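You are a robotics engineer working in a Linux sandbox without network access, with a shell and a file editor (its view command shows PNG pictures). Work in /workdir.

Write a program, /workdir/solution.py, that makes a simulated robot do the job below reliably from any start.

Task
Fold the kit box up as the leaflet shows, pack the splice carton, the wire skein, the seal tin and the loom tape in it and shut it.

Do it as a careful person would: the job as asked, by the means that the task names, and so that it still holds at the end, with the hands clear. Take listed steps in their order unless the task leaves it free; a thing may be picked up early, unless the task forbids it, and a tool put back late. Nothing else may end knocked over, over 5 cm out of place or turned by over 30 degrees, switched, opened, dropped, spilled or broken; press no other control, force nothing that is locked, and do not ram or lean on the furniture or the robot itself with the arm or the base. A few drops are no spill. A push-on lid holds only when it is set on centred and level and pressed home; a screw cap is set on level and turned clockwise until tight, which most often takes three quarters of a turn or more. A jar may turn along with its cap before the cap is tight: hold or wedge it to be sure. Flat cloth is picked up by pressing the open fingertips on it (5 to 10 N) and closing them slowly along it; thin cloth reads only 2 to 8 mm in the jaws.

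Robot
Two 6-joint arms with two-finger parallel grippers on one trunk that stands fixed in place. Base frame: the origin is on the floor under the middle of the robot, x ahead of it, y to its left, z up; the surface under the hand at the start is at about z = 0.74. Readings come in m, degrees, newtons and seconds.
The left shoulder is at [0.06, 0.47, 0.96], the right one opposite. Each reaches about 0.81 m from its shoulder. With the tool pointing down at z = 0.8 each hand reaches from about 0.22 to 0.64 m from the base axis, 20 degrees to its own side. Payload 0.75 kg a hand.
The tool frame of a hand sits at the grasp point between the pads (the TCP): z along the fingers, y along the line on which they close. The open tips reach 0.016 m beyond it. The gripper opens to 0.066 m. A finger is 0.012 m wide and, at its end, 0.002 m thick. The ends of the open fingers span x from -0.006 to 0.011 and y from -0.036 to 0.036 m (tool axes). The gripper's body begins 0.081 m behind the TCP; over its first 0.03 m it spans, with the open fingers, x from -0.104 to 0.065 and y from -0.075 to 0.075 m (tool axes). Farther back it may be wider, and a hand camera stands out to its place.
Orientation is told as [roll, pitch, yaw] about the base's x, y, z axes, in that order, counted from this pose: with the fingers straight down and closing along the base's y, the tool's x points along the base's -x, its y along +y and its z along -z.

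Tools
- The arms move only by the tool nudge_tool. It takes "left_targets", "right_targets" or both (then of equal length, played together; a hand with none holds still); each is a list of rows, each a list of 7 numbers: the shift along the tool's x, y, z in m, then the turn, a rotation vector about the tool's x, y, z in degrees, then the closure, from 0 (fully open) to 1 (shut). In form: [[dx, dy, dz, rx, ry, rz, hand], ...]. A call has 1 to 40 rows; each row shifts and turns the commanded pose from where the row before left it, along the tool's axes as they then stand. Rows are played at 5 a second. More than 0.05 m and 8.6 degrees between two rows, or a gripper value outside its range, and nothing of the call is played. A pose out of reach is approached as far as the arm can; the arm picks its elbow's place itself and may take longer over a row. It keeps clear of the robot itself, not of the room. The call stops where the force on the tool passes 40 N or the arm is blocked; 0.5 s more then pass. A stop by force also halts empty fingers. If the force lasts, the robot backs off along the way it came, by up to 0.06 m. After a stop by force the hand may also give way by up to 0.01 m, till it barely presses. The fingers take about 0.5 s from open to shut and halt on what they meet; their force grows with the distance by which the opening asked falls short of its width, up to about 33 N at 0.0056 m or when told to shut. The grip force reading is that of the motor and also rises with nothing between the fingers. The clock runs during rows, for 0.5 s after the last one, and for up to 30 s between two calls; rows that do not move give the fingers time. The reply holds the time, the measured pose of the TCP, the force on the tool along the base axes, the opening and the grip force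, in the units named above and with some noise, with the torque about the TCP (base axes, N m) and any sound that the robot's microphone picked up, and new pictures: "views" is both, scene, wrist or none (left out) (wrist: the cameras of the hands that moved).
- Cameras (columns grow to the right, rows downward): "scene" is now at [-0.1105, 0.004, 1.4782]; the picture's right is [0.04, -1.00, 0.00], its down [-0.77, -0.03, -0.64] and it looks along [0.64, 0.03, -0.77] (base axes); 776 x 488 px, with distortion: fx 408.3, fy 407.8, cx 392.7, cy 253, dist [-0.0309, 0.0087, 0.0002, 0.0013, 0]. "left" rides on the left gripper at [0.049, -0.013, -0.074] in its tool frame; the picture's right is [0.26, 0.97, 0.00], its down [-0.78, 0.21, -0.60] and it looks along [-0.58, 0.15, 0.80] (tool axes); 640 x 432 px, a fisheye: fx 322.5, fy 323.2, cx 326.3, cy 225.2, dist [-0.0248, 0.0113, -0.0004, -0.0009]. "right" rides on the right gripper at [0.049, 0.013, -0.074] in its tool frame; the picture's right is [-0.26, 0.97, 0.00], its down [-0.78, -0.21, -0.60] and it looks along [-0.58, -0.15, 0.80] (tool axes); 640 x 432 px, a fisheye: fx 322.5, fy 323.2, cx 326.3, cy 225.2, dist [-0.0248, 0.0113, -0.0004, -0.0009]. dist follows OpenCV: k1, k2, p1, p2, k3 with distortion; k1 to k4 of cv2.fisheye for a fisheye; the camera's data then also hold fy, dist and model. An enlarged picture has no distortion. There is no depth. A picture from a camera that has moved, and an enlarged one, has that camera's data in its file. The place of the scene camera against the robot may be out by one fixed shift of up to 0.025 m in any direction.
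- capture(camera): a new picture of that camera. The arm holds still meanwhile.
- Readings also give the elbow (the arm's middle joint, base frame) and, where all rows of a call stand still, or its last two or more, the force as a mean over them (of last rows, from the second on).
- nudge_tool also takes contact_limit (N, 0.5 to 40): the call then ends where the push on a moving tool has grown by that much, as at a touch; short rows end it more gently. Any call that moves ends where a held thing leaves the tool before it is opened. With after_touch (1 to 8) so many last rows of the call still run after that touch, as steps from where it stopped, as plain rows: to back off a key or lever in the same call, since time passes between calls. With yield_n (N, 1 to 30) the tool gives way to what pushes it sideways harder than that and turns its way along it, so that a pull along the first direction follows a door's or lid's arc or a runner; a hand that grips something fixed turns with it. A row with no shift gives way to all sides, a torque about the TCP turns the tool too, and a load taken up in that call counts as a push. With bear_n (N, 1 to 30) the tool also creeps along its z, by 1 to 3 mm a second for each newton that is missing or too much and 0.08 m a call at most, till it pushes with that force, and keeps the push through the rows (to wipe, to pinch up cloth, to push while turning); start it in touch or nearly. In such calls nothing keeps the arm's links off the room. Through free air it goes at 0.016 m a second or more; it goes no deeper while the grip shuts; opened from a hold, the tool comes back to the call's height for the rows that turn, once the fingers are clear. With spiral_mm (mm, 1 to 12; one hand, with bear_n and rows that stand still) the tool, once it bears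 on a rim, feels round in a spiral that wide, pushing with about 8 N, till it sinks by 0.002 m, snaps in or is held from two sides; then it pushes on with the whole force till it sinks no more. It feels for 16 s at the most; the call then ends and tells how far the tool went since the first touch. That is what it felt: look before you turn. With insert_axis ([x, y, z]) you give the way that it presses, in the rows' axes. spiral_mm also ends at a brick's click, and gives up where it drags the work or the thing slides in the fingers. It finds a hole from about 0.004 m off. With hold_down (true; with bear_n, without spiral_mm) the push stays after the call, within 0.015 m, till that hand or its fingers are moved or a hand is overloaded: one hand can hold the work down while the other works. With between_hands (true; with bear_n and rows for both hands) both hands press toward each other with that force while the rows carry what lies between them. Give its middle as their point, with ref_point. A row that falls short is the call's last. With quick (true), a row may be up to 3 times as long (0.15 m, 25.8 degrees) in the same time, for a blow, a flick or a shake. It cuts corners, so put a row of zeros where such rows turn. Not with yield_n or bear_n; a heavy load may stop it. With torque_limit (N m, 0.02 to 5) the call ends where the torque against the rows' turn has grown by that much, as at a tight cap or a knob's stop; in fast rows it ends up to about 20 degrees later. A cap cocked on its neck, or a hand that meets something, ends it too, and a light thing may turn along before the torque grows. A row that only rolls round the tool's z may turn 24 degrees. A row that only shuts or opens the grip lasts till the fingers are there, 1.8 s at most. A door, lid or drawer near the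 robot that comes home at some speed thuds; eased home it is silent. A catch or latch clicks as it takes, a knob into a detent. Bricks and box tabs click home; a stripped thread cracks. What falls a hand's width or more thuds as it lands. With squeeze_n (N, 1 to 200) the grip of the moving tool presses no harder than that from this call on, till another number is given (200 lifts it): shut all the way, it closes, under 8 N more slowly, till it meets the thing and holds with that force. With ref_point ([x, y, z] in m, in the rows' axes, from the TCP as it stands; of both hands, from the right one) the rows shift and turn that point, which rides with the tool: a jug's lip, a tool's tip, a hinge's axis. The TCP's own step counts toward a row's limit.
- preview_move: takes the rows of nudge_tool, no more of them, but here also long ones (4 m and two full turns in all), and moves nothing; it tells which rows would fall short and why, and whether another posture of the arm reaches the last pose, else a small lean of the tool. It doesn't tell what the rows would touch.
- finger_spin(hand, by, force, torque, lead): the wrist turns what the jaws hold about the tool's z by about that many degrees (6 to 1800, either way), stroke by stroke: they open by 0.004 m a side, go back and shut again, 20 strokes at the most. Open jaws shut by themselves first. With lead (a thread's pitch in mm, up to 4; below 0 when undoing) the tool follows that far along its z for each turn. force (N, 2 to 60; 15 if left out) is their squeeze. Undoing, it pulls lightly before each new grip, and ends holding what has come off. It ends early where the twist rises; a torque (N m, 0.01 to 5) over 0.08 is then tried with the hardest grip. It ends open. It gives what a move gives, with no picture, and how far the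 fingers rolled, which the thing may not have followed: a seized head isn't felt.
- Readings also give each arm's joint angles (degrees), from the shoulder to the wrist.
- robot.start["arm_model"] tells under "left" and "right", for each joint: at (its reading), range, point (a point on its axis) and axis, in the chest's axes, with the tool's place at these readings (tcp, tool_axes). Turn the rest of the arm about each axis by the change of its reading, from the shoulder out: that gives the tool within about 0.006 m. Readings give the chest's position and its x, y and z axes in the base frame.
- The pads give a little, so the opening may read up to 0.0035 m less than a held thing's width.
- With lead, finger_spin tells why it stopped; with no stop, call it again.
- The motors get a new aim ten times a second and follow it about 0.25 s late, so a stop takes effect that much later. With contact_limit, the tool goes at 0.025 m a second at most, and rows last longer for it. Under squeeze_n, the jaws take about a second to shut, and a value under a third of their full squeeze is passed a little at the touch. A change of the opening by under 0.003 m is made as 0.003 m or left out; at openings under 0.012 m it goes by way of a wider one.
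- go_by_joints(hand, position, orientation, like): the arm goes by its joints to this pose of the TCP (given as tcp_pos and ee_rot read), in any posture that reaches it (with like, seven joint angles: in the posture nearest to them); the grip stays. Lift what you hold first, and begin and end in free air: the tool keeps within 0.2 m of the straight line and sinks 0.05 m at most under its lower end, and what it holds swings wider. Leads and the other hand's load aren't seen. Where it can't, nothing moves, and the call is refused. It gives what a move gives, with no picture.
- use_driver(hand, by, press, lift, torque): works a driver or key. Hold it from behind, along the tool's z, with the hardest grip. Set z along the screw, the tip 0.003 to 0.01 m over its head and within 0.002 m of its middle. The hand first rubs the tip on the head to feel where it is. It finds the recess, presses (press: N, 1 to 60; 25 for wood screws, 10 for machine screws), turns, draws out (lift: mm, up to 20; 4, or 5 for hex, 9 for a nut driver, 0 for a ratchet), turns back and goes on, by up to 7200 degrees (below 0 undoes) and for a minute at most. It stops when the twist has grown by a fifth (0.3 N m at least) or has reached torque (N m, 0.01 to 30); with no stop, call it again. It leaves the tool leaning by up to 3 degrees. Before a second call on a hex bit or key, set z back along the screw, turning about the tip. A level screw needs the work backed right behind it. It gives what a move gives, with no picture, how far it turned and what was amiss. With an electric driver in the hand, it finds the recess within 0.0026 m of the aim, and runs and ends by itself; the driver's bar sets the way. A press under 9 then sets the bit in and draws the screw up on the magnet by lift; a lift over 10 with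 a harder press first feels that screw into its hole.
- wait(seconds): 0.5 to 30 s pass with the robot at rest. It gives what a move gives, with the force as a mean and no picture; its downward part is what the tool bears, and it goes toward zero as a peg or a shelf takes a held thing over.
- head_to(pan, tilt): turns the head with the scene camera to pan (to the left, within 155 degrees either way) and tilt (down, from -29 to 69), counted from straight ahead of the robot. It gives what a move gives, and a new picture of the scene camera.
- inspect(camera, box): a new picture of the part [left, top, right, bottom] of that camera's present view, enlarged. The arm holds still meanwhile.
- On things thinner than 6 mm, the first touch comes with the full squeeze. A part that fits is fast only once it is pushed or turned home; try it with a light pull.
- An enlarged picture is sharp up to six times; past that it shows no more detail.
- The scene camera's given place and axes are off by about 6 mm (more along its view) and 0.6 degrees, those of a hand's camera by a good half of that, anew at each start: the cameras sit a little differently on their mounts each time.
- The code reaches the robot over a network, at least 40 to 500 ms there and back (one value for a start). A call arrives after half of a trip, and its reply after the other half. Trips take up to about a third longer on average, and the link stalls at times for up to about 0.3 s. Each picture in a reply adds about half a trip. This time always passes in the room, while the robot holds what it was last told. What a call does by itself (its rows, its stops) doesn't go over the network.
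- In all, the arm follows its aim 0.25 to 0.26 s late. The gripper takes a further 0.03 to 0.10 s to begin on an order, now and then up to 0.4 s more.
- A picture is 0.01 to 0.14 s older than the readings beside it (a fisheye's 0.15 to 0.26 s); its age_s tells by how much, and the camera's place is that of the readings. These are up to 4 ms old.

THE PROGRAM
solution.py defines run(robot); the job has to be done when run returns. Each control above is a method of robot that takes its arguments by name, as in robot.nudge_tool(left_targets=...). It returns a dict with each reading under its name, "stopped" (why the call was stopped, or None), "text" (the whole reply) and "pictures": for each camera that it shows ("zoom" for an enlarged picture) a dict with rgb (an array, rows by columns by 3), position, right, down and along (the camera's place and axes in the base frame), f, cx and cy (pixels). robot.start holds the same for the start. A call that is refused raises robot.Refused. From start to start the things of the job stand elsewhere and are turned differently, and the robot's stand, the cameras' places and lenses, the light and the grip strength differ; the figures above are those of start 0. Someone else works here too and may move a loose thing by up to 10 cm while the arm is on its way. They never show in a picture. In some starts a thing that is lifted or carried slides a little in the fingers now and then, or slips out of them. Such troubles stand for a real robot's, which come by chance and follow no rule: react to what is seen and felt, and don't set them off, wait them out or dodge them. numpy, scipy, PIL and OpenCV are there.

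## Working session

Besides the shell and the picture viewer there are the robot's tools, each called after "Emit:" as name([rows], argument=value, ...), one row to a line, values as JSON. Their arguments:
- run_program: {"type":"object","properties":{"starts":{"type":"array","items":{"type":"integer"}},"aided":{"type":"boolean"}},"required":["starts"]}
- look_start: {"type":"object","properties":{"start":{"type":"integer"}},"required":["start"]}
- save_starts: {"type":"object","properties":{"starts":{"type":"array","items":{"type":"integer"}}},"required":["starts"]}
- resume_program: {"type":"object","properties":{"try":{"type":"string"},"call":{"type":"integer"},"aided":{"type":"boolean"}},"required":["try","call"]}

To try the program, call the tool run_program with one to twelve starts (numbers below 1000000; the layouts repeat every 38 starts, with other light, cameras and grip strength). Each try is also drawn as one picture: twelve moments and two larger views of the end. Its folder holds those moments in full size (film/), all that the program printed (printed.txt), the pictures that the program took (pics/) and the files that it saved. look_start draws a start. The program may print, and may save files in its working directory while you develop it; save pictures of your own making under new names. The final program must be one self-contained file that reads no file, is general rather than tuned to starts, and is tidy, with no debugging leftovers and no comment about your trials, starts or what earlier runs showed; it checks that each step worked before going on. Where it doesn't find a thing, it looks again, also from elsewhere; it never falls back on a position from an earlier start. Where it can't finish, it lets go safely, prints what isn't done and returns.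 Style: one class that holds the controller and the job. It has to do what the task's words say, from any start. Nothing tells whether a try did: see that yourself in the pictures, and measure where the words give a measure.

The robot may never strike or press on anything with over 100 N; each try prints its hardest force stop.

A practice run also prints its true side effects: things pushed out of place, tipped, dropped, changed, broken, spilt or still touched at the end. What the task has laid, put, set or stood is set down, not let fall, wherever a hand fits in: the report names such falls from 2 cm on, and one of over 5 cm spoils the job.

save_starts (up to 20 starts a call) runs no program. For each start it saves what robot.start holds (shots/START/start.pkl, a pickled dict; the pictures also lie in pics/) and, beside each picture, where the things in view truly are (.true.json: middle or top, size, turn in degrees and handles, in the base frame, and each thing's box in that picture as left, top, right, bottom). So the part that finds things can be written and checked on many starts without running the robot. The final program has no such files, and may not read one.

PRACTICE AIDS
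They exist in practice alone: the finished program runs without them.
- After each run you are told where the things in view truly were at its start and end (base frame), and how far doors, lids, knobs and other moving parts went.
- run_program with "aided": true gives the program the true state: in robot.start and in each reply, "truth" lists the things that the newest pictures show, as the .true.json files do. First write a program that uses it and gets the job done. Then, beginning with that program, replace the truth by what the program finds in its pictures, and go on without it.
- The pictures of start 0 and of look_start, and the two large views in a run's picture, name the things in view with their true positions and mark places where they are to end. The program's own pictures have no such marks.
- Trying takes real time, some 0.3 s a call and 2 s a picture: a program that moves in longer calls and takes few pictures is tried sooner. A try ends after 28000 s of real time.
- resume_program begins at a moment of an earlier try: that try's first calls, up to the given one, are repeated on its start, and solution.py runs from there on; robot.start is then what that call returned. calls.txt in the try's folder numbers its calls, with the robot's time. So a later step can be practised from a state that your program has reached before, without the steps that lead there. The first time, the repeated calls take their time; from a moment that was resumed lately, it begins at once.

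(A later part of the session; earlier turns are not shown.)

View /workdir/runs/074_start23/film.png

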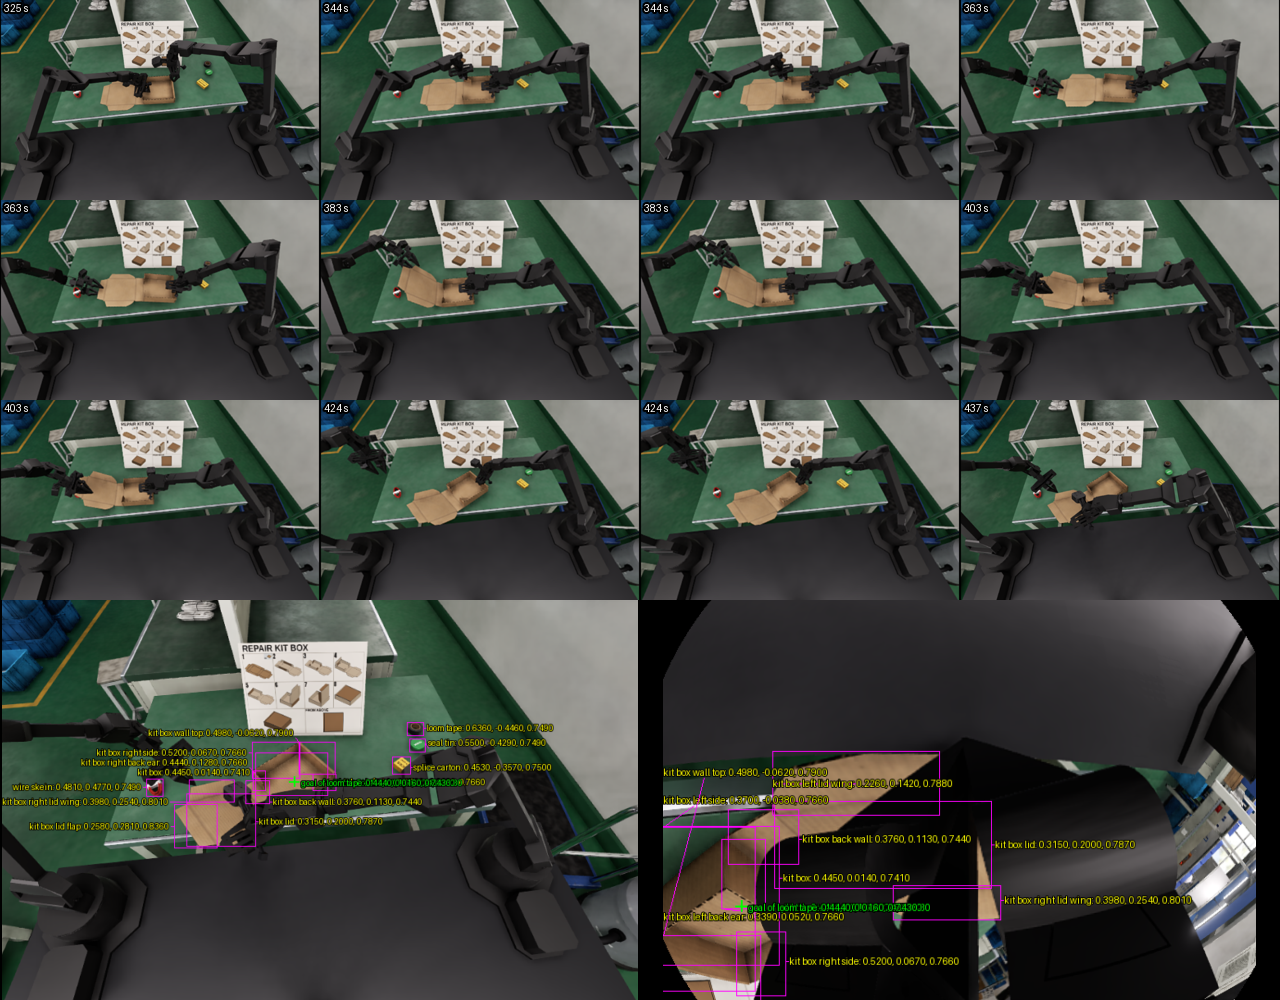

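```bash
cd /workdir; ls; wc -l src/*.py dev/*.py; cat src/a_geom.py
```

```text
__pycache__
dev
pics
runs
shots
solution.py
src
start0
  174 src/a_geom.py
  163 src/c_motion.py
  225 src/e_fold.py
   71 src/z_dev.py
   11 dev/cal0.py
   10 dev/cal1.py
   37 dev/cal2.py
   11 dev/cur.py
   36 dev/geom0.py
    9 dev/kin.py
   12 dev/layouts.py
   39 dev/lib0.py
   81 dev/lib1.py
   50 dev/lib2.py
    5 dev/mk.py
    6 dev/mk2.py
   33 dev/mock.py
   50 dev/mock2.py
   11 dev/mont.py
   14 dev/rect.py
   13 dev/s_sides.py
   12 dev/stiff.py
   22 dev/t.py
   56 dev/vis0.py
 1151 total
"""Folds the kit box, packs the four things and shuts it.

Lengths are in mm, angles in degrees and forces in N. The box frame has its origin under the middle
of the box's floor, x away from the robot and y toward the lid. Where the lid lies to the robot's
right, that frame is mirrored and the hands swap their parts.
"""
import re
from collections import namedtuple
from functools import partial

import cv2
import numpy as np
from scipy.ndimage import map_coordinates
from scipy.optimize import least_squares
from scipy.spatial.transform import Rotation

DEG = np.pi / 180
X, Y, Z = np.eye(3)
NONE = np.zeros(3)
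HANDS = ('left', 'right')
TABLE_Z = 740.0


def unit(v):
    return np.asarray(v, float) / np.linalg.norm(v)


def turn(vector):
    """Rotation matrix of a rotation vector."""
    return cv2.Rodrigues(np.asarray(vector, float) * DEG)[0]


def turn_vector(matrix):
    return Rotation.from_matrix(matrix).as_rotvec() / DEG


def sin(angle):
    return np.sin(angle * DEG)


def cos(angle):
    return np.cos(angle * DEG)


def bearing(v):
    return np.arctan2(v[1], v[0]) / DEG


def sweep(start, end, step):
    """Values from just after start to end, at most step apart."""
    return np.linspace(start, end, int(abs(end - start) / step) + 2)[1:]


# ---------------------------------------------------------------------------------------- arms

Arm = namedtuple('Arm', 'shoulder upper fore hand')
Way = namedtuple('Way', 'point axes gap force', defaults=(NONE,))  # point: midway between the tips

OPEN = 66.0
TIP = np.array([2.0, 0.0, 16.0])                            # end of the fingers, from the TCP
TOOL = np.array([[0, 0, 1], [0, 1, 0], [-1, 0, 0]], float)  # tool axes in the last link
STIFFNESS = np.array([46, 240, 150, 60, 200, 30]) * 1000 * DEG  # N mm per degree
JOINT_LOW = np.array([-170, -175, 12, -170, -100, -170])
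JOINT_HIGH = np.array([170, -11, 162, 170, 122, 170])


def forward(arm, joints):
    """Fingertip, tool axes and the fingertip's Jacobian (mm per radian)."""
    frame, point, pivots, axes = np.eye(3), arm.shoulder, [], []
    for axis, angle, length in zip((Z, Y, Y, X, Y, X), joints, (0, arm.upper, arm.fore, 0, 0, arm.hand)):
        pivots.append(point)
        axes.append(frame @ axis)
        frame = frame @ turn(axis * angle)
        point = point + length * frame[:, 0]
    tip = point + frame @ TOOL @ TIP
    return tip, frame @ TOOL, np.cross(axes, tip - np.array(pivots)).T


def to_wrist(arm, tip, axes):
    return tip - axes @ (TIP + arm.hand * Z) - arm.shoulder


def inverse(arm, tip, axes):
    """Joint angles, elbow up, that put the fingertip there or as near as the arm reaches."""
    wrist = to_wrist(arm, tip, axes)
    a, b, far = arm.upper, arm.fore, np.linalg.norm(wrist)
    rise = np.arcsin(wrist[2] / far) + np.arccos(min(1, (a * a + far * far - b * b) / (2 * a * far)))
    bend = np.arccos(min(1, (far * far - a * a - b * b) / (2 * a * b)))
    rest = (turn(Z * bearing(wrist)) @ turn(Y * (bend - rise) / DEG)).T @ axes @ TOOL.T
    return np.array([bearing(wrist) * DEG, -rise, bend, np.arctan2(rest[1, 0], -rest[2, 0]),
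                     np.arccos(np.clip(rest[0, 0], -1, 1)), np.arctan2(rest[0, 1], rest[0, 2])]) / DEG


def lag(arm, joints, sense):
    """How far each joint trails its aim, by friction and sag; sense is the way it last went, from -1 to 1."""
    reach = arm.upper * cos(joints[1]) + arm.fore * cos(joints[1] + joints[2])
    return sense * (0.12, reach / 600, 0.35, 0.22, 0.28, 0.14) + (0, (290 - reach) / 420, 0, 0, 0, 0)


def tool(yaw, lean_x=0, lean_y=0):
    """Axes of a downward tool turned by yaw, then leant so that it points toward +x and +y."""
    slope = np.tan(np.array([lean_x, lean_y]) * DEG)
    steep = max(np.hypot(*slope), 1e-9)
    lean = np.array([slope[1], -slope[0], 0]) / steep * np.arctan(steep) / DEG
    return turn(lean) @ turn(Z * yaw) @ np.diag([-1.0, 1, -1])


def by_finger(point, axes, side, force=NONE, gap=OPEN):
    """The waypoint that puts one fingertip, the one toward side, at point."""
    return Way(point - np.sign(axes[:, 1] @ side) * axes[:, 1] * gap / 2, axes, gap, force)


# ----------------------------------------------------------------------------------------- box

Panel = namedtuple('Panel', 'parent hinge out depth outline')
CARD = 2.8


def blank():
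    """The panels of the flat blank, each with the middle of its crease and the way out from it."""
    panels = {}

    def add(name, parent, hinge, out, outline):
        hinge, outline = np.r_[hinge, 0.0], np.c_[np.array(outline), np.zeros(len(outline))]
        if cv2.contourArea(outline[:, :2].astype('f4'), True) < 0:
            outline = outline[::-1]
        panels[name] = Panel(parent, hinge, out, ((outline - hinge) @ out).max(), outline)

    def across(name, parent, y0, y1, half0, half1):
        add(name, parent, (0, y0), np.sign(y1) * Y, [(half0, y0), (half1, y1), (-half1, y1), (-half0, y0)])

    across('floor', None, -96.5, 96.6, 91.5, 91.5)
    across('front wall', 'floor', -96.5, -144.5, 93, 93)
    across('wall top', 'front wall', -144.5, -151.3, 88.8, 88.8)
    across('inner wall', 'wall top', -151.3, -196.6, 88.8, 85.8)
    across('back wall', 'floor', 96.6, 144.6, 91.5, 91.5)
    across('lid', 'back wall', 144.6, 327.5, 87.3, 87.3)
    across('flap', 'lid', 327.5, 366.7, 82, 70.5)
    for side, s in (('near', -1), ('far', 1)):
        for name, parent, hinge, out, outline in (
                ('side', 'floor', (91.5, 0), s * X, [(91.5, -93.2), (139.6, -93.2), (139.6, 93.2), (91.5, 93.2)]),
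                ('front ear', side + ' side', (116.4, -93.2), -Y,
                 [(95, -93.2), (137.8, -93.2), (137.8, -132.8), (128, -152.5), (95, -152.5)]),
                ('back ear', side + ' side', (116.4, 93.2), Y,
                 [(95, 93.2), (137.8, 93.2), (137.8, 129), (128, 148), (95, 148)]),
                ('wing', 'lid', (87.3, 235.2), s * X,
                 [(87.3, 150.7), (95.5, 152), (104, 157.3), (112, 166), (120.3, 179), (126.8, 193.7),
                  (126.8, 305), (87.3, 319.7)])):
            add(f'{side} {name}', parent, np.array(hinge) * (s, 1), out, np.array(outline) * (s, 1))
    return panels


PANELS = blank()
CREASES = [name for name in PANELS if name != 'floor']
SIDES = ['far side', 'near side']
EARS = ['far front ear', 'near front ear', 'far back ear', 'near back ear']
WINGS = ['far wing', 'near wing']
WALL_GRIP = Way(np.array([-20, -93, 20.0]), tool(0, 20), 0)


def panel_frame(box, name):
    """Rotation and shift from the flat blank to the box frame; box holds the angle of each crease."""
    panel = PANELS[name]
    if panel.parent is None:
        return np.eye(3), Z * CARD / 2
    rotation, shift = panel_frame(box, panel.parent)
    fold = turn(np.array([panel.out[1], -panel.out[0], 0]) * box[name])
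    return rotation @ fold, shift + rotation @ (panel.hinge - fold @ panel.hinge)


def on_panel(box, name, point):
    """Where a point of the flat blank lies on the folded box."""
    rotation, shift = panel_frame(box, name)
    return rotation @ point + shift
```

```bash
cd /workdir; cat src/c_motion.py
```

```text
class BoxJob:
    """The controller and the job. A step that goes amiss raises RuntimeError."""

    def __init__(self, robot):
        self.robot, self.reading = robot, robot.start
        self.arm = {}
        for hand in HANDS:
            model = robot.start['arm_model'][hand]
            points = 1000 * np.array([model['point'][1], model['point'][3], model['point'][5], model['tcp']])
            self.arm[hand] = Arm(points[0] + 1000 * np.array(robot.start['chest position']),
                                 *np.linalg.norm(np.diff(points, axis=0), axis=1))
        self.offset = {hand: np.zeros(6) for hand in HANDS}  # true joint angles less read ones
        self.goal, self.sent, self.sense, self.push, self.force, self.gap = {}, {}, {}, {}, {}, {}
        for hand in HANDS:
            self.take_over(hand)
            self.gap[hand] = OPEN
        self.box = dict.fromkeys(['x', 'y', 'yaw', *CREASES], 0.0)
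        self.mirror = np.eye(3)
        self.clicks = 0
        self.front, self.rear = 'right', 'left'  # the hands at the front wall's end and at the lid's

    # ------------------------------------------------------------------------------ controller

    def read_joints(self, hand):
        axes = Rotation.from_euler('xyz', self.reading[hand + '_ee_rot'], degrees=True).as_matrix() @ tool(0)
        return inverse(self.arm[hand], 1000 * np.array(self.reading[hand + '_tcp_pos']) + axes @ TIP, axes)

    def take_over(self, hand):
        """Carries on from where the arm stands."""
        self.goal[hand] = self.sent[hand] = self.read_joints(hand)
        self.sense[hand], self.push[hand], self.force[hand] = np.zeros(6), np.zeros(6), NONE

    def frame(self, box=None):
        """Axes and origin of the box frame in the base frame."""
        box = box or self.box
        return turn(Z * box['yaw']) @ self.mirror, np.array([box['x'], box['y'], TABLE_Z])

    def joints_for(self, hand, way):
        axes, origin = self.frame()
        return inverse(self.arm[hand], origin + axes @ way.point, axes @ way.axes @ self.mirror) - self.offset[hand]

    def way_of(self, hand, joints=None):
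        """The hand's aim, or its pose at these joint readings, as a waypoint in the box frame."""
        axes, origin = self.frame()
        tip, held, _ = forward(self.arm[hand], (self.goal[hand] if joints is None else joints) + self.offset[hand])
        return Way(axes.T @ (tip - origin), axes.T @ held @ self.mirror, self.gap[hand], axes.T @ self.force[hand])

    def where(self, hand):
        return self.way_of(hand, self.read_joints(hand)).point

    def line(self, hand, ways, pace=10, start=None):
        """Rows of joints, opening and force that lead straight through the waypoints, pace mm a row."""
        last, rows = start or self.way_of(hand), []
        for way in ways:
            swing = turn_vector(way.axes @ last.axes.T)
            count = int(max(np.linalg.norm(way.point - last.point) / pace, np.linalg.norm(swing) / 6,
                            np.linalg.norm(way.force - last.force) / 5)) + 1
            for t in np.arange(1, count + 1) / count:
                between = Way(last.point + t * (way.point - last.point), turn(t * swing) @ last.axes, way.gap)
                force = self.frame()[0] @ (last.force + t * (way.force - last.force))
                rows.append((self.joints_for(hand, between), way.gap, force))
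            last = way
        return rows

    def swing(self, hand, joints, gap, start=None):
        """Rows that lead through free air by the joints, the fingertips keeping to a straight line."""
        arm, start = self.arm[hand], self.goal[hand] if start is None else start
        first, last = forward(arm, start)[0], forward(arm, joints)[0]
        path, cost, before = [], [], forward(arm, start)
        for t in np.linspace(0, 1, 25):
            between = start + t * (joints - start)
            for _ in range(3):
                tip, axes, jacobian = forward(arm, between)
                lever, miss = jacobian[:, :3], first + t * (last - first) - tip
                between[:3] += np.linalg.solve(lever.T @ lever + 900 * np.eye(3), lever.T @ miss) / DEG
            path.append(between)
            cost.append(max(np.linalg.norm(tip - before[0]) / 36, np.linalg.norm(turn_vector(axes @ before[1].T)) / 7,
                            abs(joints - start).max() / 25 / 12, 1e-6))
            before = tip, axes
        cost = np.cumsum(cost)
        return [(np.array([np.interp(c, cost, angles) for angles in np.transpose(path)]), gap, NONE)
                for c in sweep(0, cost[-1], 1)]

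    def row(self, hand, joints, gap, force):
        """One row for the robot. The aim leads by the joints' friction and by what the force bends them."""
        if (joints < JOINT_LOW).any() or (joints > JOINT_HIGH).any():
            raise RuntimeError(f'the {hand} arm does not reach')
        arm = self.arm[hand]
        push = forward(arm, joints)[2].T @ force / STIFFNESS
        moved = joints + push - self.goal[hand] - self.push[hand]
        sense = np.clip(self.sense[hand] + 15 * moved, -1, 1)
        aim = joints + push + lag(arm, joints, sense)
        tip, axes, _ = forward(arm, self.sent[hand])
        while True:
            new_tip, new_axes, _ = forward(arm, aim)
            shift, swing = axes.T @ (new_tip - new_axes @ TIP - tip + axes @ TIP), turn_vector(axes.T @ new_axes)
            if np.linalg.norm(shift) < 49 and np.linalg.norm(swing) < 8.5:
                break
            aim = aim + (self.sent[hand] - aim) / 8
        self.goal[hand], self.sent[hand], self.sense[hand] = joints, aim, sense
        self.push[hand], self.force[hand], self.gap[hand] = push, force, gap
        return [float(v) for v in (*shift / 1000, *swing, np.clip(1 - gap / OPEN, 0, 1))]

    def play(self, paths, settle=0, **options):
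        """Plays each hand's rows, and then as many still ones as settle says."""
        first, count = 0, max(map(len, paths.values())) + settle
        while first < count:
            last = min(count, first + 40)
            self.hear(self.robot.nudge_tool(**options, **{
                hand + '_targets': [self.row(hand, *rows[min(i, len(rows) - 1)]) for i in range(first, last)]
                for hand, rows in paths.items()}))
            stopped = self.reading['stopped']
            if stopped or 'now the measured' in self.reading['text']:
                for hand in paths:
                    self.take_over(hand)
                slipped = re.search(r'row (\d+).*left the tool', stopped or '')  # as a wall that gives way does
                if not slipped:
                    raise RuntimeError(f'a move was cut short ({stopped})')
                last = first + max(1, int(slipped[1]) - 2)
            first = last

    def hear(self, reading):
        self.reading = reading
        self.clicks += sum(sounds.count('click') for sounds in re.findall('heard:.*', reading['text']))

    def move(self, hand, ways, pace=10, settle=0, **options):
        self.play({hand: self.line(hand, ways, pace)}, settle, **options)

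    def follow(self, ways, change, pace=20, settle=0):
        """Changes the box's place and creases step by step. ways gives each hand's waypoint for the box as it is."""
        start = dict(self.box)

        def rows_at(share):
            self.box.update({key: start[key] + share * (end - start[key]) for key, end in change.items()})
            return [(self.joints_for(hand, way()), way().gap, self.frame()[0] @ way().force) for hand, way in ways.items()]

        count = 1
        for hand, *rows in zip(ways, *map(rows_at, np.linspace(0, 1, 5))):
            tips, axes, _ = zip(*(forward(self.arm[hand], row[0]) for row in rows))
            count = max(count, np.linalg.norm(np.diff(tips, axis=0), axis=1).sum() / pace,
                        sum(np.linalg.norm(turn_vector(a.T @ b)) for a, b in zip(axes, axes[1:])) / 7)
        self.play(dict(zip(ways, zip(*map(rows_at, sweep(0, 1, 1 / count))))), settle)

    def approach(self, hand, way, back):
        """Goes through the air to a place back from the waypoint, then straight to it."""
        entry = way._replace(point=way.point + back)
        self.play({hand: self.swing(hand, self.joints_for(hand, entry), way.gap) + self.line(hand, [way], 20, entry)})

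    def withdraw(self, hand, *shifts, gap=None):
        """Eases off and draws the hand back by one shift after the other."""
        way = self.way_of(hand)
        self.move(hand, [Way(way.point + shift, way.axes, way.gap if gap is None else gap)
                         for shift in np.cumsum([NONE, *shifts], axis=0)], 25)

    def park(self, *hands):
        """Takes the hands out of the camera's view of the table."""
        self.play({hand: self.swing(hand, np.array([-8 if hand == 'left' else 8, -78, 90, 0, 75, 0.0]), self.gap[hand])
                   for hand in hands})

    def wait(self, seconds):
        self.hear(self.robot.wait(seconds=seconds))
```

```bash
cd /workdir; cat src/e_fold.py; cat src/z_dev.py; cat dev/cur.py; cat dev/mk2.py
```

```text
    # --------------------------------------------------------------------------------- folding

    def hold(self, hand, x, y, axes, force=11):
        """Presses a point of the blank flat on the table with the shut fingers."""
        name = 'lid' if y > PANELS['lid'].hinge[1] else 'floor'
        arc = [on_panel({key: angle * share for key, angle in self.box.items()}, name, np.array([x, y, CARD / 2]))
               for share in np.linspace(1, 0, 6 if name == 'lid' else 1)]
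        self.approach(hand, Way(arc[0] + 12 * Z, axes, 0), 90 * Z)
        self.move(hand, [Way(point, axes, 0) for point in arc] + [Way(arc[-1], axes, 0, -force * Z)])

    def touch_down(self, hand, way):
        """Feels for the table at the waypoint. Returns how far from it the fingers came to rest."""
        for height in (0, -3, -6, -9, -12):
            self.move(hand, [way._replace(point=way.point + height * Z)], 4)
            miss = self.where(hand) - way.point
            if miss[2] - height > 3.5:
                return miss
        raise RuntimeError('the fingers did not meet the table')

    def slide_to_end(self, hand, name, x, axes):
        """Slides a fingertip along the table up to the end of a panel. It goes on a circle round the shoulder:
        pushed away from the shoulder, it digs in or rides over. Returns that end, and how far off it was met."""
        panel, (frame, origin) = PANELS[name], self.frame()
        out, end = panel.out, panel.hinge * Y + panel.depth * panel.out + x * X
        slide = unit(frame.T @ np.cross(Z, origin + frame @ end - self.arm[hand].shoulder))
        slide *= -np.sign(slide @ out)
        run_up = 9 * slide / (slide @ out)
        self.approach(hand, by_finger(end + run_up + 14 * Z, axes, out), 70 * Z)
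        miss = self.touch_down(hand, by_finger(end + run_up, axes, out))
        self.move(hand, [by_finger(end + miss, axes, out, 4 * slide + up * Z) for up in sweep(-2.6, -1, 0.3)], 4)
        miss[:2] = (self.where(hand) - by_finger(end, axes, out).point)[:2]
        return end, miss

    def scoop(self, hand, crease, name, x, axes, rise, force, lift):
        """Rubs the end of a flat panel up with a fingertip until the crease takes a set."""
        out, (end, miss) = PANELS[name].out, self.slide_to_end(hand, name, x, axes)

        def way(arc, share=1.0):
            fold = arc / ((end - PANELS[crease].hinge) @ out) / DEG
            rotation, shift = panel_frame({**dict.fromkeys(CREASES, 0), crease: fold}, name)
            return by_finger(rotation @ (end - CARD / 2 * Z) + shift + miss, axes, out,
                             share * rotation @ (min(arc / 25, 1) * lift * Z - force * out))

        self.move(hand, [way(arc) for arc in (0, 0, 1, 2, 4, 6, 9, 12, 15, *sweep(15, rise, 5))], settle=2)
        self.trace(hand, name, end)
        self.move(hand, [way(rise * (1 + 2 * share) / 3, share) for share in sweep(1, 0, 0.2)])
        self.withdraw(hand, 20 * out)

    def lever_side(self, hand, side, ear):
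        """Slides a finger under the scooped ear, pinches it and levers the side off the table with it."""
        out, rest, angle = PANELS[side].out, self.box[side], 52
        spot, axes = PANELS[ear].hinge + 2 * out - 26 * Y, turn(X * 45) @ tool(0, -10 * out[0])

        def way(fold, gap, force=0):
            roll = turn(np.cross(out, Z) * fold)
            point = on_panel({**self.box, ear: 45, side: fold}, ear, spot)
            return Way(point, roll @ axes, gap, force * roll @ unit(2 * Z - out))

        self.approach(hand, by_finger(spot - 48 * Y + 7 * Z, axes, -Y, gap=40), 30 * Z - 10 * Y)
        self.move(hand, [by_finger(spot - 12 * Y + 7 * Z, axes, -Y, gap=40),
                         by_finger(way(rest, 0).point - 6 * Z, axes, -Y, gap=26), way(rest, 14)] + [way(rest, 0)] * 3)
        self.move(hand, [way(fold, 0, 3) for fold in sweep(rest, angle, 5)] + [way(angle, 0, 3)] * 10)
        self.move(hand, [way(fold, 0) for fold in sweep(angle, angle / 2, 5)] + [way(angle / 2, 30)] * 2)
        self.withdraw(hand, -60 * way(angle / 2, 0).axes[:, 2])

    def pinch(self, name, point, axes, gap=0, force=NONE):
        """The waypoint that rides on a panel, given as on the flat blank."""
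        rotation, shift = panel_frame(self.box, name)
        return Way(rotation @ point + shift, rotation @ axes, gap, rotation @ force)

    def bend(self, hand, name, point, axes, bent, sprung):
        """Pinches a panel that stands in the air, takes the creases to the angles in bent, and lets go at sprung."""
        grip = partial(self.pinch, name, point, axes)
        self.approach(hand, grip(40), -50 * grip().axes[:, 2])
        self.move(hand, [grip()], settle=2)
        self.follow({hand: grip}, bent, settle=8)
        self.follow({hand: grip}, sprung)
        self.withdraw(hand, NONE, -60 * grip().axes[:, 2], gap=40)

    def push_over(self, hand, name, along, stance, angle):
        """Pushes a half-raised panel on past upright with one finger and keeps it there while its crease yields.
        stance lists the panel's angle and, for each, the tool's yaw and leans."""
        panel, rest = PANELS[name], self.box[name]
        foot, bite = panel.hinge + along + CARD / 2 * Z, 12
        folds, *leans = np.transpose(stance)

        def way(fold, force, back=0):
            axes = tool(*(np.interp(fold, folds, values) for values in leans))
            up = cos(fold) * panel.out + sin(fold) * Z
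            ahead = cos(fold) * Z - sin(fold) * panel.out
            point = foot + panel.depth * up - bite * (Z if fold < 90 else up) - CARD / 2 * ahead
            if fold < 90:
                ahead = (cos(fold) * Z / 2 - panel.out) / (cos(fold) ** 2 / 2 + sin(fold))
            back += 6 * abs(axes[:, 0] @ panel.out)
            return by_finger(point + back * panel.out, axes, panel.out, force * ahead, 56)

        def resistance(fold):
            return min(5 * (fold - rest), 90 + fold / 2) / (panel.depth - bite * (fold > 90))

        self.approach(hand, way(rest, 0, 12), 80 * Z)
        for part in np.array_split(np.r_[rest, sweep(rest, angle, 8)], 5):
            self.move(hand, [way(fold, resistance(fold)) for fold in part])
        self.wait(6)
        self.move(hand, [way(fold, resistance(angle) * (fold - 90) / (angle - 90)) for fold in sweep(angle, 90, 12)])
        self.withdraw(hand, 70 * Z)

    def push_ear(self, hand, name, axes, angle):
        """Sweeps an ear of a standing side inward with the shut fingers and keeps it there."""
        panel, rest = PANELS[name], self.box[name]
        spot = panel.hinge + 33 * panel.out + 10 * np.sign(panel.hinge[0]) * X

        def way(fold, force=0.0):
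            rotation, shift = panel_frame({**self.box, name: fold}, name)
            return Way(rotation @ (spot - 10 * Z) + shift, axes, 0, force * rotation[:, 2])

        self.approach(hand, way(rest - 20), 80 * Z)
        self.move(hand, [way(fold, np.clip((fold - rest) / 20, 0, 1.5)) for fold in sweep(rest - 20, angle, 14)])
        self.wait(2.5)
        self.move(hand, [way(fold) for fold in sweep(angle, 45, 20)], 15)
        self.withdraw(hand, 80 * Z)

    def tap_side(self, hand, name):
        """Nudges a standing side upright from outside."""
        out, axes = PANELS[name].out, tool(0, 0, 8)
        point = PANELS[name].hinge + 8 * out - 60 * Y + 36 * Z
        self.approach(hand, Way(point + 28 * out, axes, 0), 60 * Z)
        self.move(hand, [Way(point, axes, 0, -1.5 * out)], settle=4)
        self.withdraw(hand, 20 * out, 60 * Z)

    def roll_front(self, hand):
        """Stands the scooped front wall up and rolls its inner wall over the ears. One finger leads the inner
        wall, and the other comes to back the front wall."""
        def raising(fold, force, back=0):
            end = on_panel({'front wall': fold, 'wall top': 0, 'inner wall': 0}, 'inner wall', -196 * Y - 2 * Z)
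            return Way(end - 14 * Z - back * Y, tool(0, 0, 25), 0, force * Y)

        def leading(y, z, lean, gap, force):
            return by_finger(y * Y + z * Z, tool(0, 0, lean), Y, force, gap)

        rest = self.box['front wall']
        self.approach(hand, raising(rest, 0, 12), 30 * Z - 10 * Y)
        self.move(hand, [raising(rest, 0)] + [raising(fold, 1) for fold in sweep(rest, 90, 8)])
        self.move(hand, [leading(-80, 80, 30, OPEN, 2 * Y), leading(-68, 68, 35, OPEN, Y - 3 * Z),
                         leading(-63, 55, 40, OPEN, -4 * Z), leading(-68, 40, 50, 54, -4 * Z)])
        self.move(hand, [leading(-76, 41, 50, 40, -6 * Z), leading(-76, 41, 50, 40, Y - 20 * Z)], settle=6)
        self.move(hand, [leading(-76, 41, 50, 40, -3 * Z), leading(-72, 33, 25, 31, -2 * Z),
                         leading(-71, 24, 0, 28, -2 * Z), leading(-71, 13, -3, 28, -2 * Z)])

    def seat_tabs(self, hand):
        """Squeezes the double wall low down, where the tabs ride over the floor, and strokes them into their slots."""
        self.move(hand, [Way(-93 * Y + 14 * Z, tool(0), 0)], settle=5)
        point = self.where(hand)
        self.move(hand, [Way(point, tool(0), 0)] * 5 + [Way(point, tool(0), 0, -push * Z) for push in sweep(0, 14, 2)],
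                  settle=3, squeeze_n=6)
        self.move(hand, [Way(self.where(hand), tool(0), OPEN)], settle=3, squeeze_n=200)
        self.withdraw(hand, 70 * Z)

    def grip_front(self):
        """Takes the box by its double wall."""
        self.approach(self.front, WALL_GRIP._replace(gap=36), 60 * Z)
        self.move(self.front, [WALL_GRIP], settle=3)

    def raise_lid(self):
        """One hand tips the box up so that a finger of the other gets under the flap and stands the back wall up."""
        def tipped(angle=0):
            roll, edge = turn(X * angle), PANELS['front wall'].hinge
            return Way(edge + roll @ (WALL_GRIP.point - edge), roll @ WALL_GRIP.axes, 0, -2 * Z)

        def lifting(back=0):
            slope = self.box['back wall'] + self.box['lid']
            return by_finger(on_panel(self.box, 'flap', np.array([0, 340 + back, 5])),
                             tool(0, 0, np.interp(slope, (35, 100), (-55, -25))), Y, gap=max(OPEN - slope, 36))

        ways = {self.front: tipped, self.rear: lifting}
        self.approach(self.rear, lifting(36), 40 * Z)
        self.move(self.front, [tipped(12)])
        self.move(self.rear, [lifting()])
        self.move(self.front, [tipped()])
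        self.follow(ways, {'back wall': 15, 'lid': 8})
        self.follow(ways, {'x': 420, 'y': 80, 'yaw': 0, 'back wall': 90})
        self.follow(ways, {'lid': 38}, settle=8)
        self.follow(ways, {'back wall': 42, 'lid': 16})
        self.move(self.rear, [lifting(70)], 25)

    def tuck_wings(self):
        """Both hands press the wings in and carry the lid down till these are inside the box."""
        def pressing(name, axes, back=0):
            out = PANELS[name].out
            point = on_panel(self.box, name, 110 * out + 280 * Y - CARD / 2 * Z)
            return Way(point + (6 + back) * out, axes, 0, -out * max(self.box[name] - rest[name], 0) / 14 * (back == 0))

        rest = dict(self.box)
        ways = {self.rear: partial(pressing, 'far wing', tool(0, -18, -15)),
                self.front: partial(pressing, 'near wing', tool(0, 22, 25))}
        for hand, way in ways.items():
            self.approach(hand, way(25), 60 * Z)
        self.play({hand: self.line(hand, [way()]) for hand, way in ways.items()})
        self.follow(ways, dict.fromkeys(WINGS, 85), 3)
        self.follow(ways, {'back wall': 90, 'lid': 25, **dict.fromkeys(WINGS, 102)}, 12, settle=2)
        self.follow(ways, {'lid': 45}, 10)
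        self.follow(ways, {'lid': 73}, 10)
        self.play({hand: self.line(hand, [way(30), way(30)._replace(point=way(30).point + 80 * Z)], 20)
                   for hand, way in ways.items()})

    def tuck_flap(self):
        """One hand backs the box, while the other presses the flap in and leads it down behind the front wall."""
        def effort():
            return max(self.box['flap'] - rest, 0) / 13 * Y

        def pressing(back=0):
            point = on_panel(self.box, 'flap', PANELS['flap'].hinge + 20 * Y - 4 * Z)
            return Way(point - back * Y, tool(0, 35, 30), 0, effort() * (back == 0))

        def backing(back=0):
            return Way((101 + back) * Y + 32 * Z, tool(0, 10, -28), 0, -effort() * (back == 0))

        rest, ways = self.box['flap'], {self.rear: backing, self.front: pressing}
        for hand, way in ways.items():
            self.approach(hand, way(15), 60 * Z)
        self.play({hand: self.line(hand, [way()]) for hand, way in ways.items()})
        self.follow(ways, {'flap': 114, 'lid': 73, 'back wall': 90}, 3, settle=2)
        self.follow(ways, {'flap': 108, 'lid': 82}, 5)
        self.play({hand: self.line(hand, [way(20), way(20)._replace(point=way(20).point + 70 * Z)], 20)
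                   for hand, way in ways.items()})


import pickle, copy, json, sys
np.set_printoptions(precision=1,suppress=True,linewidth=200)
OFF={23:{'left':[0.89,0.41,-0.87,-2.11,2.26,-3.01],'right':[-0.48,-1.02,1.35,3.23,-2.77,-1.13]},18:{'left':[0.42,0.11,-0.52,-1.29,1.18,-2.12],'right':[-1.67,-0.57,0.66,5.01,-1.03,-0.41]}}
def short(n): return ''.join(w[0] for w in n.split()[:-1])+n.split()[-1][:1 if ' ' in n else 2].upper()+('i' if 'wing' in n else '')
class Counter:
    def __init__(s,robot,job,n): s.r=robot; s.job=job; s.n=n; s.start=robot.start; s.Refused=robot.Refused; s.last=robot.start
    def __getattr__(s,name):
        def f(**kw):
            s.n+=1; s.last=getattr(s.r,name)(**kw); return s.last
        return f
class Dev(BoxJob):
    verbose=True; clicks=0
    def __init__(s,robot,start=None):
        st=pickle.loads(bytes.fromhex(STATE)) if STATE else None
        robot=Counter(robot,s,st['n'] if st else 0)
        if st: s.__dict__.update(st); s.robot=robot; s.reading=robot.start
        else:
            super().__init__(robot); s.shown={}; s.cam0={k:v for k,v in robot.start['pictures']['scene'].items() if k!='rgb'}
            if start is not None: s.offset={h:np.array(OFF[start][h]) for h in HANDS}
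        s.states={}; s.log=[]
    def save(s):
        s.meas={h:s.read_joints(h) for h in HANDS}; s.n=s.robot.n; s.states[s.n]=copy.deepcopy({k:v for k,v in s.__dict__.items() if k not in('robot','reading','states','log','verbose','arm')}); s.states[s.n]['arm_']={h:tuple(a) for h,a in s.arm.items()}; pickle.dump(s.states,open('states.pkl','wb'))
    def __getattr__(s,k):
        if k=='arm': s.arm={h:Arm(*a) for h,a in s.__dict__['arm_'].items()}; return s.arm
        raise AttributeError(k)
    def truth(s):
        T=s.robot.last.get('truth') or []; b=[t for t in T if t['name']=='kit box']; m=s.mirror[1,1]; out={}; piv=[]
        for t in T:
            if 'now' in t and t['name'].startswith('kit box'):
                n=t['name'][8:].replace('left','near' if m>0 else 'far').replace('right','far' if m>0 else 'near').replace('lid ',''); out[n]=t['now']; piv.append((n,np.array(t['pivot'])*1000))
        if b:
            b=b[0]; K=['x','y','yaw']
            def res(v):
                box={**s.box,**out,**dict(zip(K,v))}; A,o=s.frame(box)
                return np.concatenate([o+A@on_panel(box,'floor',NONE)-np.array(b['centre'])*1000,[(v[2]-b['yaw']+90)%180-90]]+[o+A@on_panel(box,n,PANELS[n].hinge)-p for n,p in piv if PANELS[n].parent=='floor' or (PANELS[n].parent in out and n in('lid','flap','wall top') and 'back wall' in out)])
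            out.update(zip(K,map(float,least_squares(res,[b['centre'][0]*1000,b['centre'][1]*1000,(b['yaw']+90)%180-90]).x))); out['tilt']=b['tilt']
        return out
    def note(s,txt):
        t=s.truth(); ch={k:v for k,v in t.items() if abs(v-s.shown.get(k,0))>1.4}; s.shown.update(ch)
        print(s.robot.n,txt,'|',' '.join(f'{short(k)}={v:.0f}' for k,v in ch.items()))
    def cheat(s,**guess):
        s.box.update(guess)
        if not (s.robot.r.mock is True): s.box.update({**{k:v for k,v in s.shown.items() if k in CREASES and k not in guess},**s.truth()})
        s.save()
    def play(s,paths,settle=0,**kw):
        if (s.robot.r.mock is True): s.robot.r.check(s,paths)
        try: super().play(paths,settle,**kw)
        finally:
            f=sys._getframe(1)
            while f.f_code.co_name in('move','follow'): f=f.f_back
            txt=f.f_code.co_name[:6]
            for h in paths:
                p=s.way_of(h,s.read_joints(h)).point; I=lambda v:','.join('%d'%round(x) for x in v)
                txt+=f" {h[0]} {I(p)} e{I(p-s.way_of(h).point)} F{I(s.reading[h+'_wrist_force'])} g{s.reading[h+'_finger_gap']*1000:.1f}"
            extra=[l for l in s.reading['text'].split('\n') if not l.startswith(('left_','right_','time_s','chest','head','left joints','right joints'))]
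            if extra: txt+=' !!'+str(extra)[:300]
            if (s.verbose and f.f_code.co_name not in('approach','withdraw','park')) or extra: s.note(txt)
            s.save()
    def wait(s,t): super().wait(t); s.save()
    def pic(s,p=(0,60,20),half=85):
        A,o=s.frame(); c=s.cam0; d=(o+A@p)/1000-c['position']; z=d@c['along']
        u=c['cx']+c['f']*(d@c['right'])/z; v=c['cy']+c['f']*(d@c['down'])/z
        r=s.robot.inspect(camera='scene',box=[int(u-half*1.59),int(v-half),int(u+half*1.59),int(v+half)]); s.note('pic'); s.save()
        s.log.append((s.robot.n,r['pictures'].get('zoom'),{**s.box,**s.shown,**s.truth()},s.truth(),dict(s.goal))); pickle.dump(s.log,open('log.pkl','wb'))
    def trace(s,h,name,pt,side=None):
        t=s.truth(); b={**s.box,**s.shown,**t}; w=s.way_of(h,s.read_joints(h)); side=PANELS[name].out if side is None else side
        tip=w.point+np.sign(w.axes[:,1]@side)*s.reading[h+'_finger_gap']*500*w.axes[:,1]
        A,o=s.frame(); A2,o2=s.frame(b); tip=A2.T@(o+A@tip-o2); R,sh=panel_frame(b,name); o=[x for x in HANDS if x!=h][0]
        print('   %.1f'%b[name],'tip in panel',R.T@(tip-sh)-pt,'other F',s.reading[o+'_wrist_force'])
def run(robot):
    j=Dev(robot,23); F,B=j.front,j.rear
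    j.raise_lid(); j.park(B); j.pic((0,130,90),100); j.cheat(); j.verbose=False
    for n in WINGS:
        s=PANELS[n].out[0]
        j.bend(B,n,np.array([s*110,293,0]),turn(Z*-10*s)@turn(X*-90)@tool(0),{n:100},{n:54}); j.cheat(); j.note(n)
    j.bend(B,'flap',np.array([-30,346,0]),turn(X*-90)@tool(0),{'back wall':35,'lid':8,'flap':114},{'back wall':48,'lid':18,'flap':60}); j.cheat(); j.note('flap')
    j.park(B); j.follow({F:lambda:WALL_GRIP},dict(x=410,y=0,yaw=55)); j.withdraw(F,NONE,NONE,70*Z,gap=40); j.park(F); j.pic((0,60,60),85); j.cheat()
    j.verbose=True
    j.tuck_wings(); j.park(F,B); j.pic((0,0,40),55); j.cheat()
    j.tuck_flap(); j.pic((0,0,40),55); j.cheat()
import sys,pickle,glob,os
st=''
if len(sys.argv)>2: st=pickle.dumps(pickle.load(open(glob.glob(f'/workdir/runs/{sys.argv[1]}*/states.pkl')[0],'rb'))[int(sys.argv[2])]).hex()
src=''.join(open(f).read() for f in sorted(glob.glob('/workdir/src/[a-x]_*.py')))
open('/workdir/solution.py','w').write(src+f'\nSTATE="{st}"\n'+open('/workdir/src/z_dev.py').read()+sys.stdin.read())
if not os.environ.get('NOMOCK'): os.system('python3 /workdir/dev/mock2.py')
```

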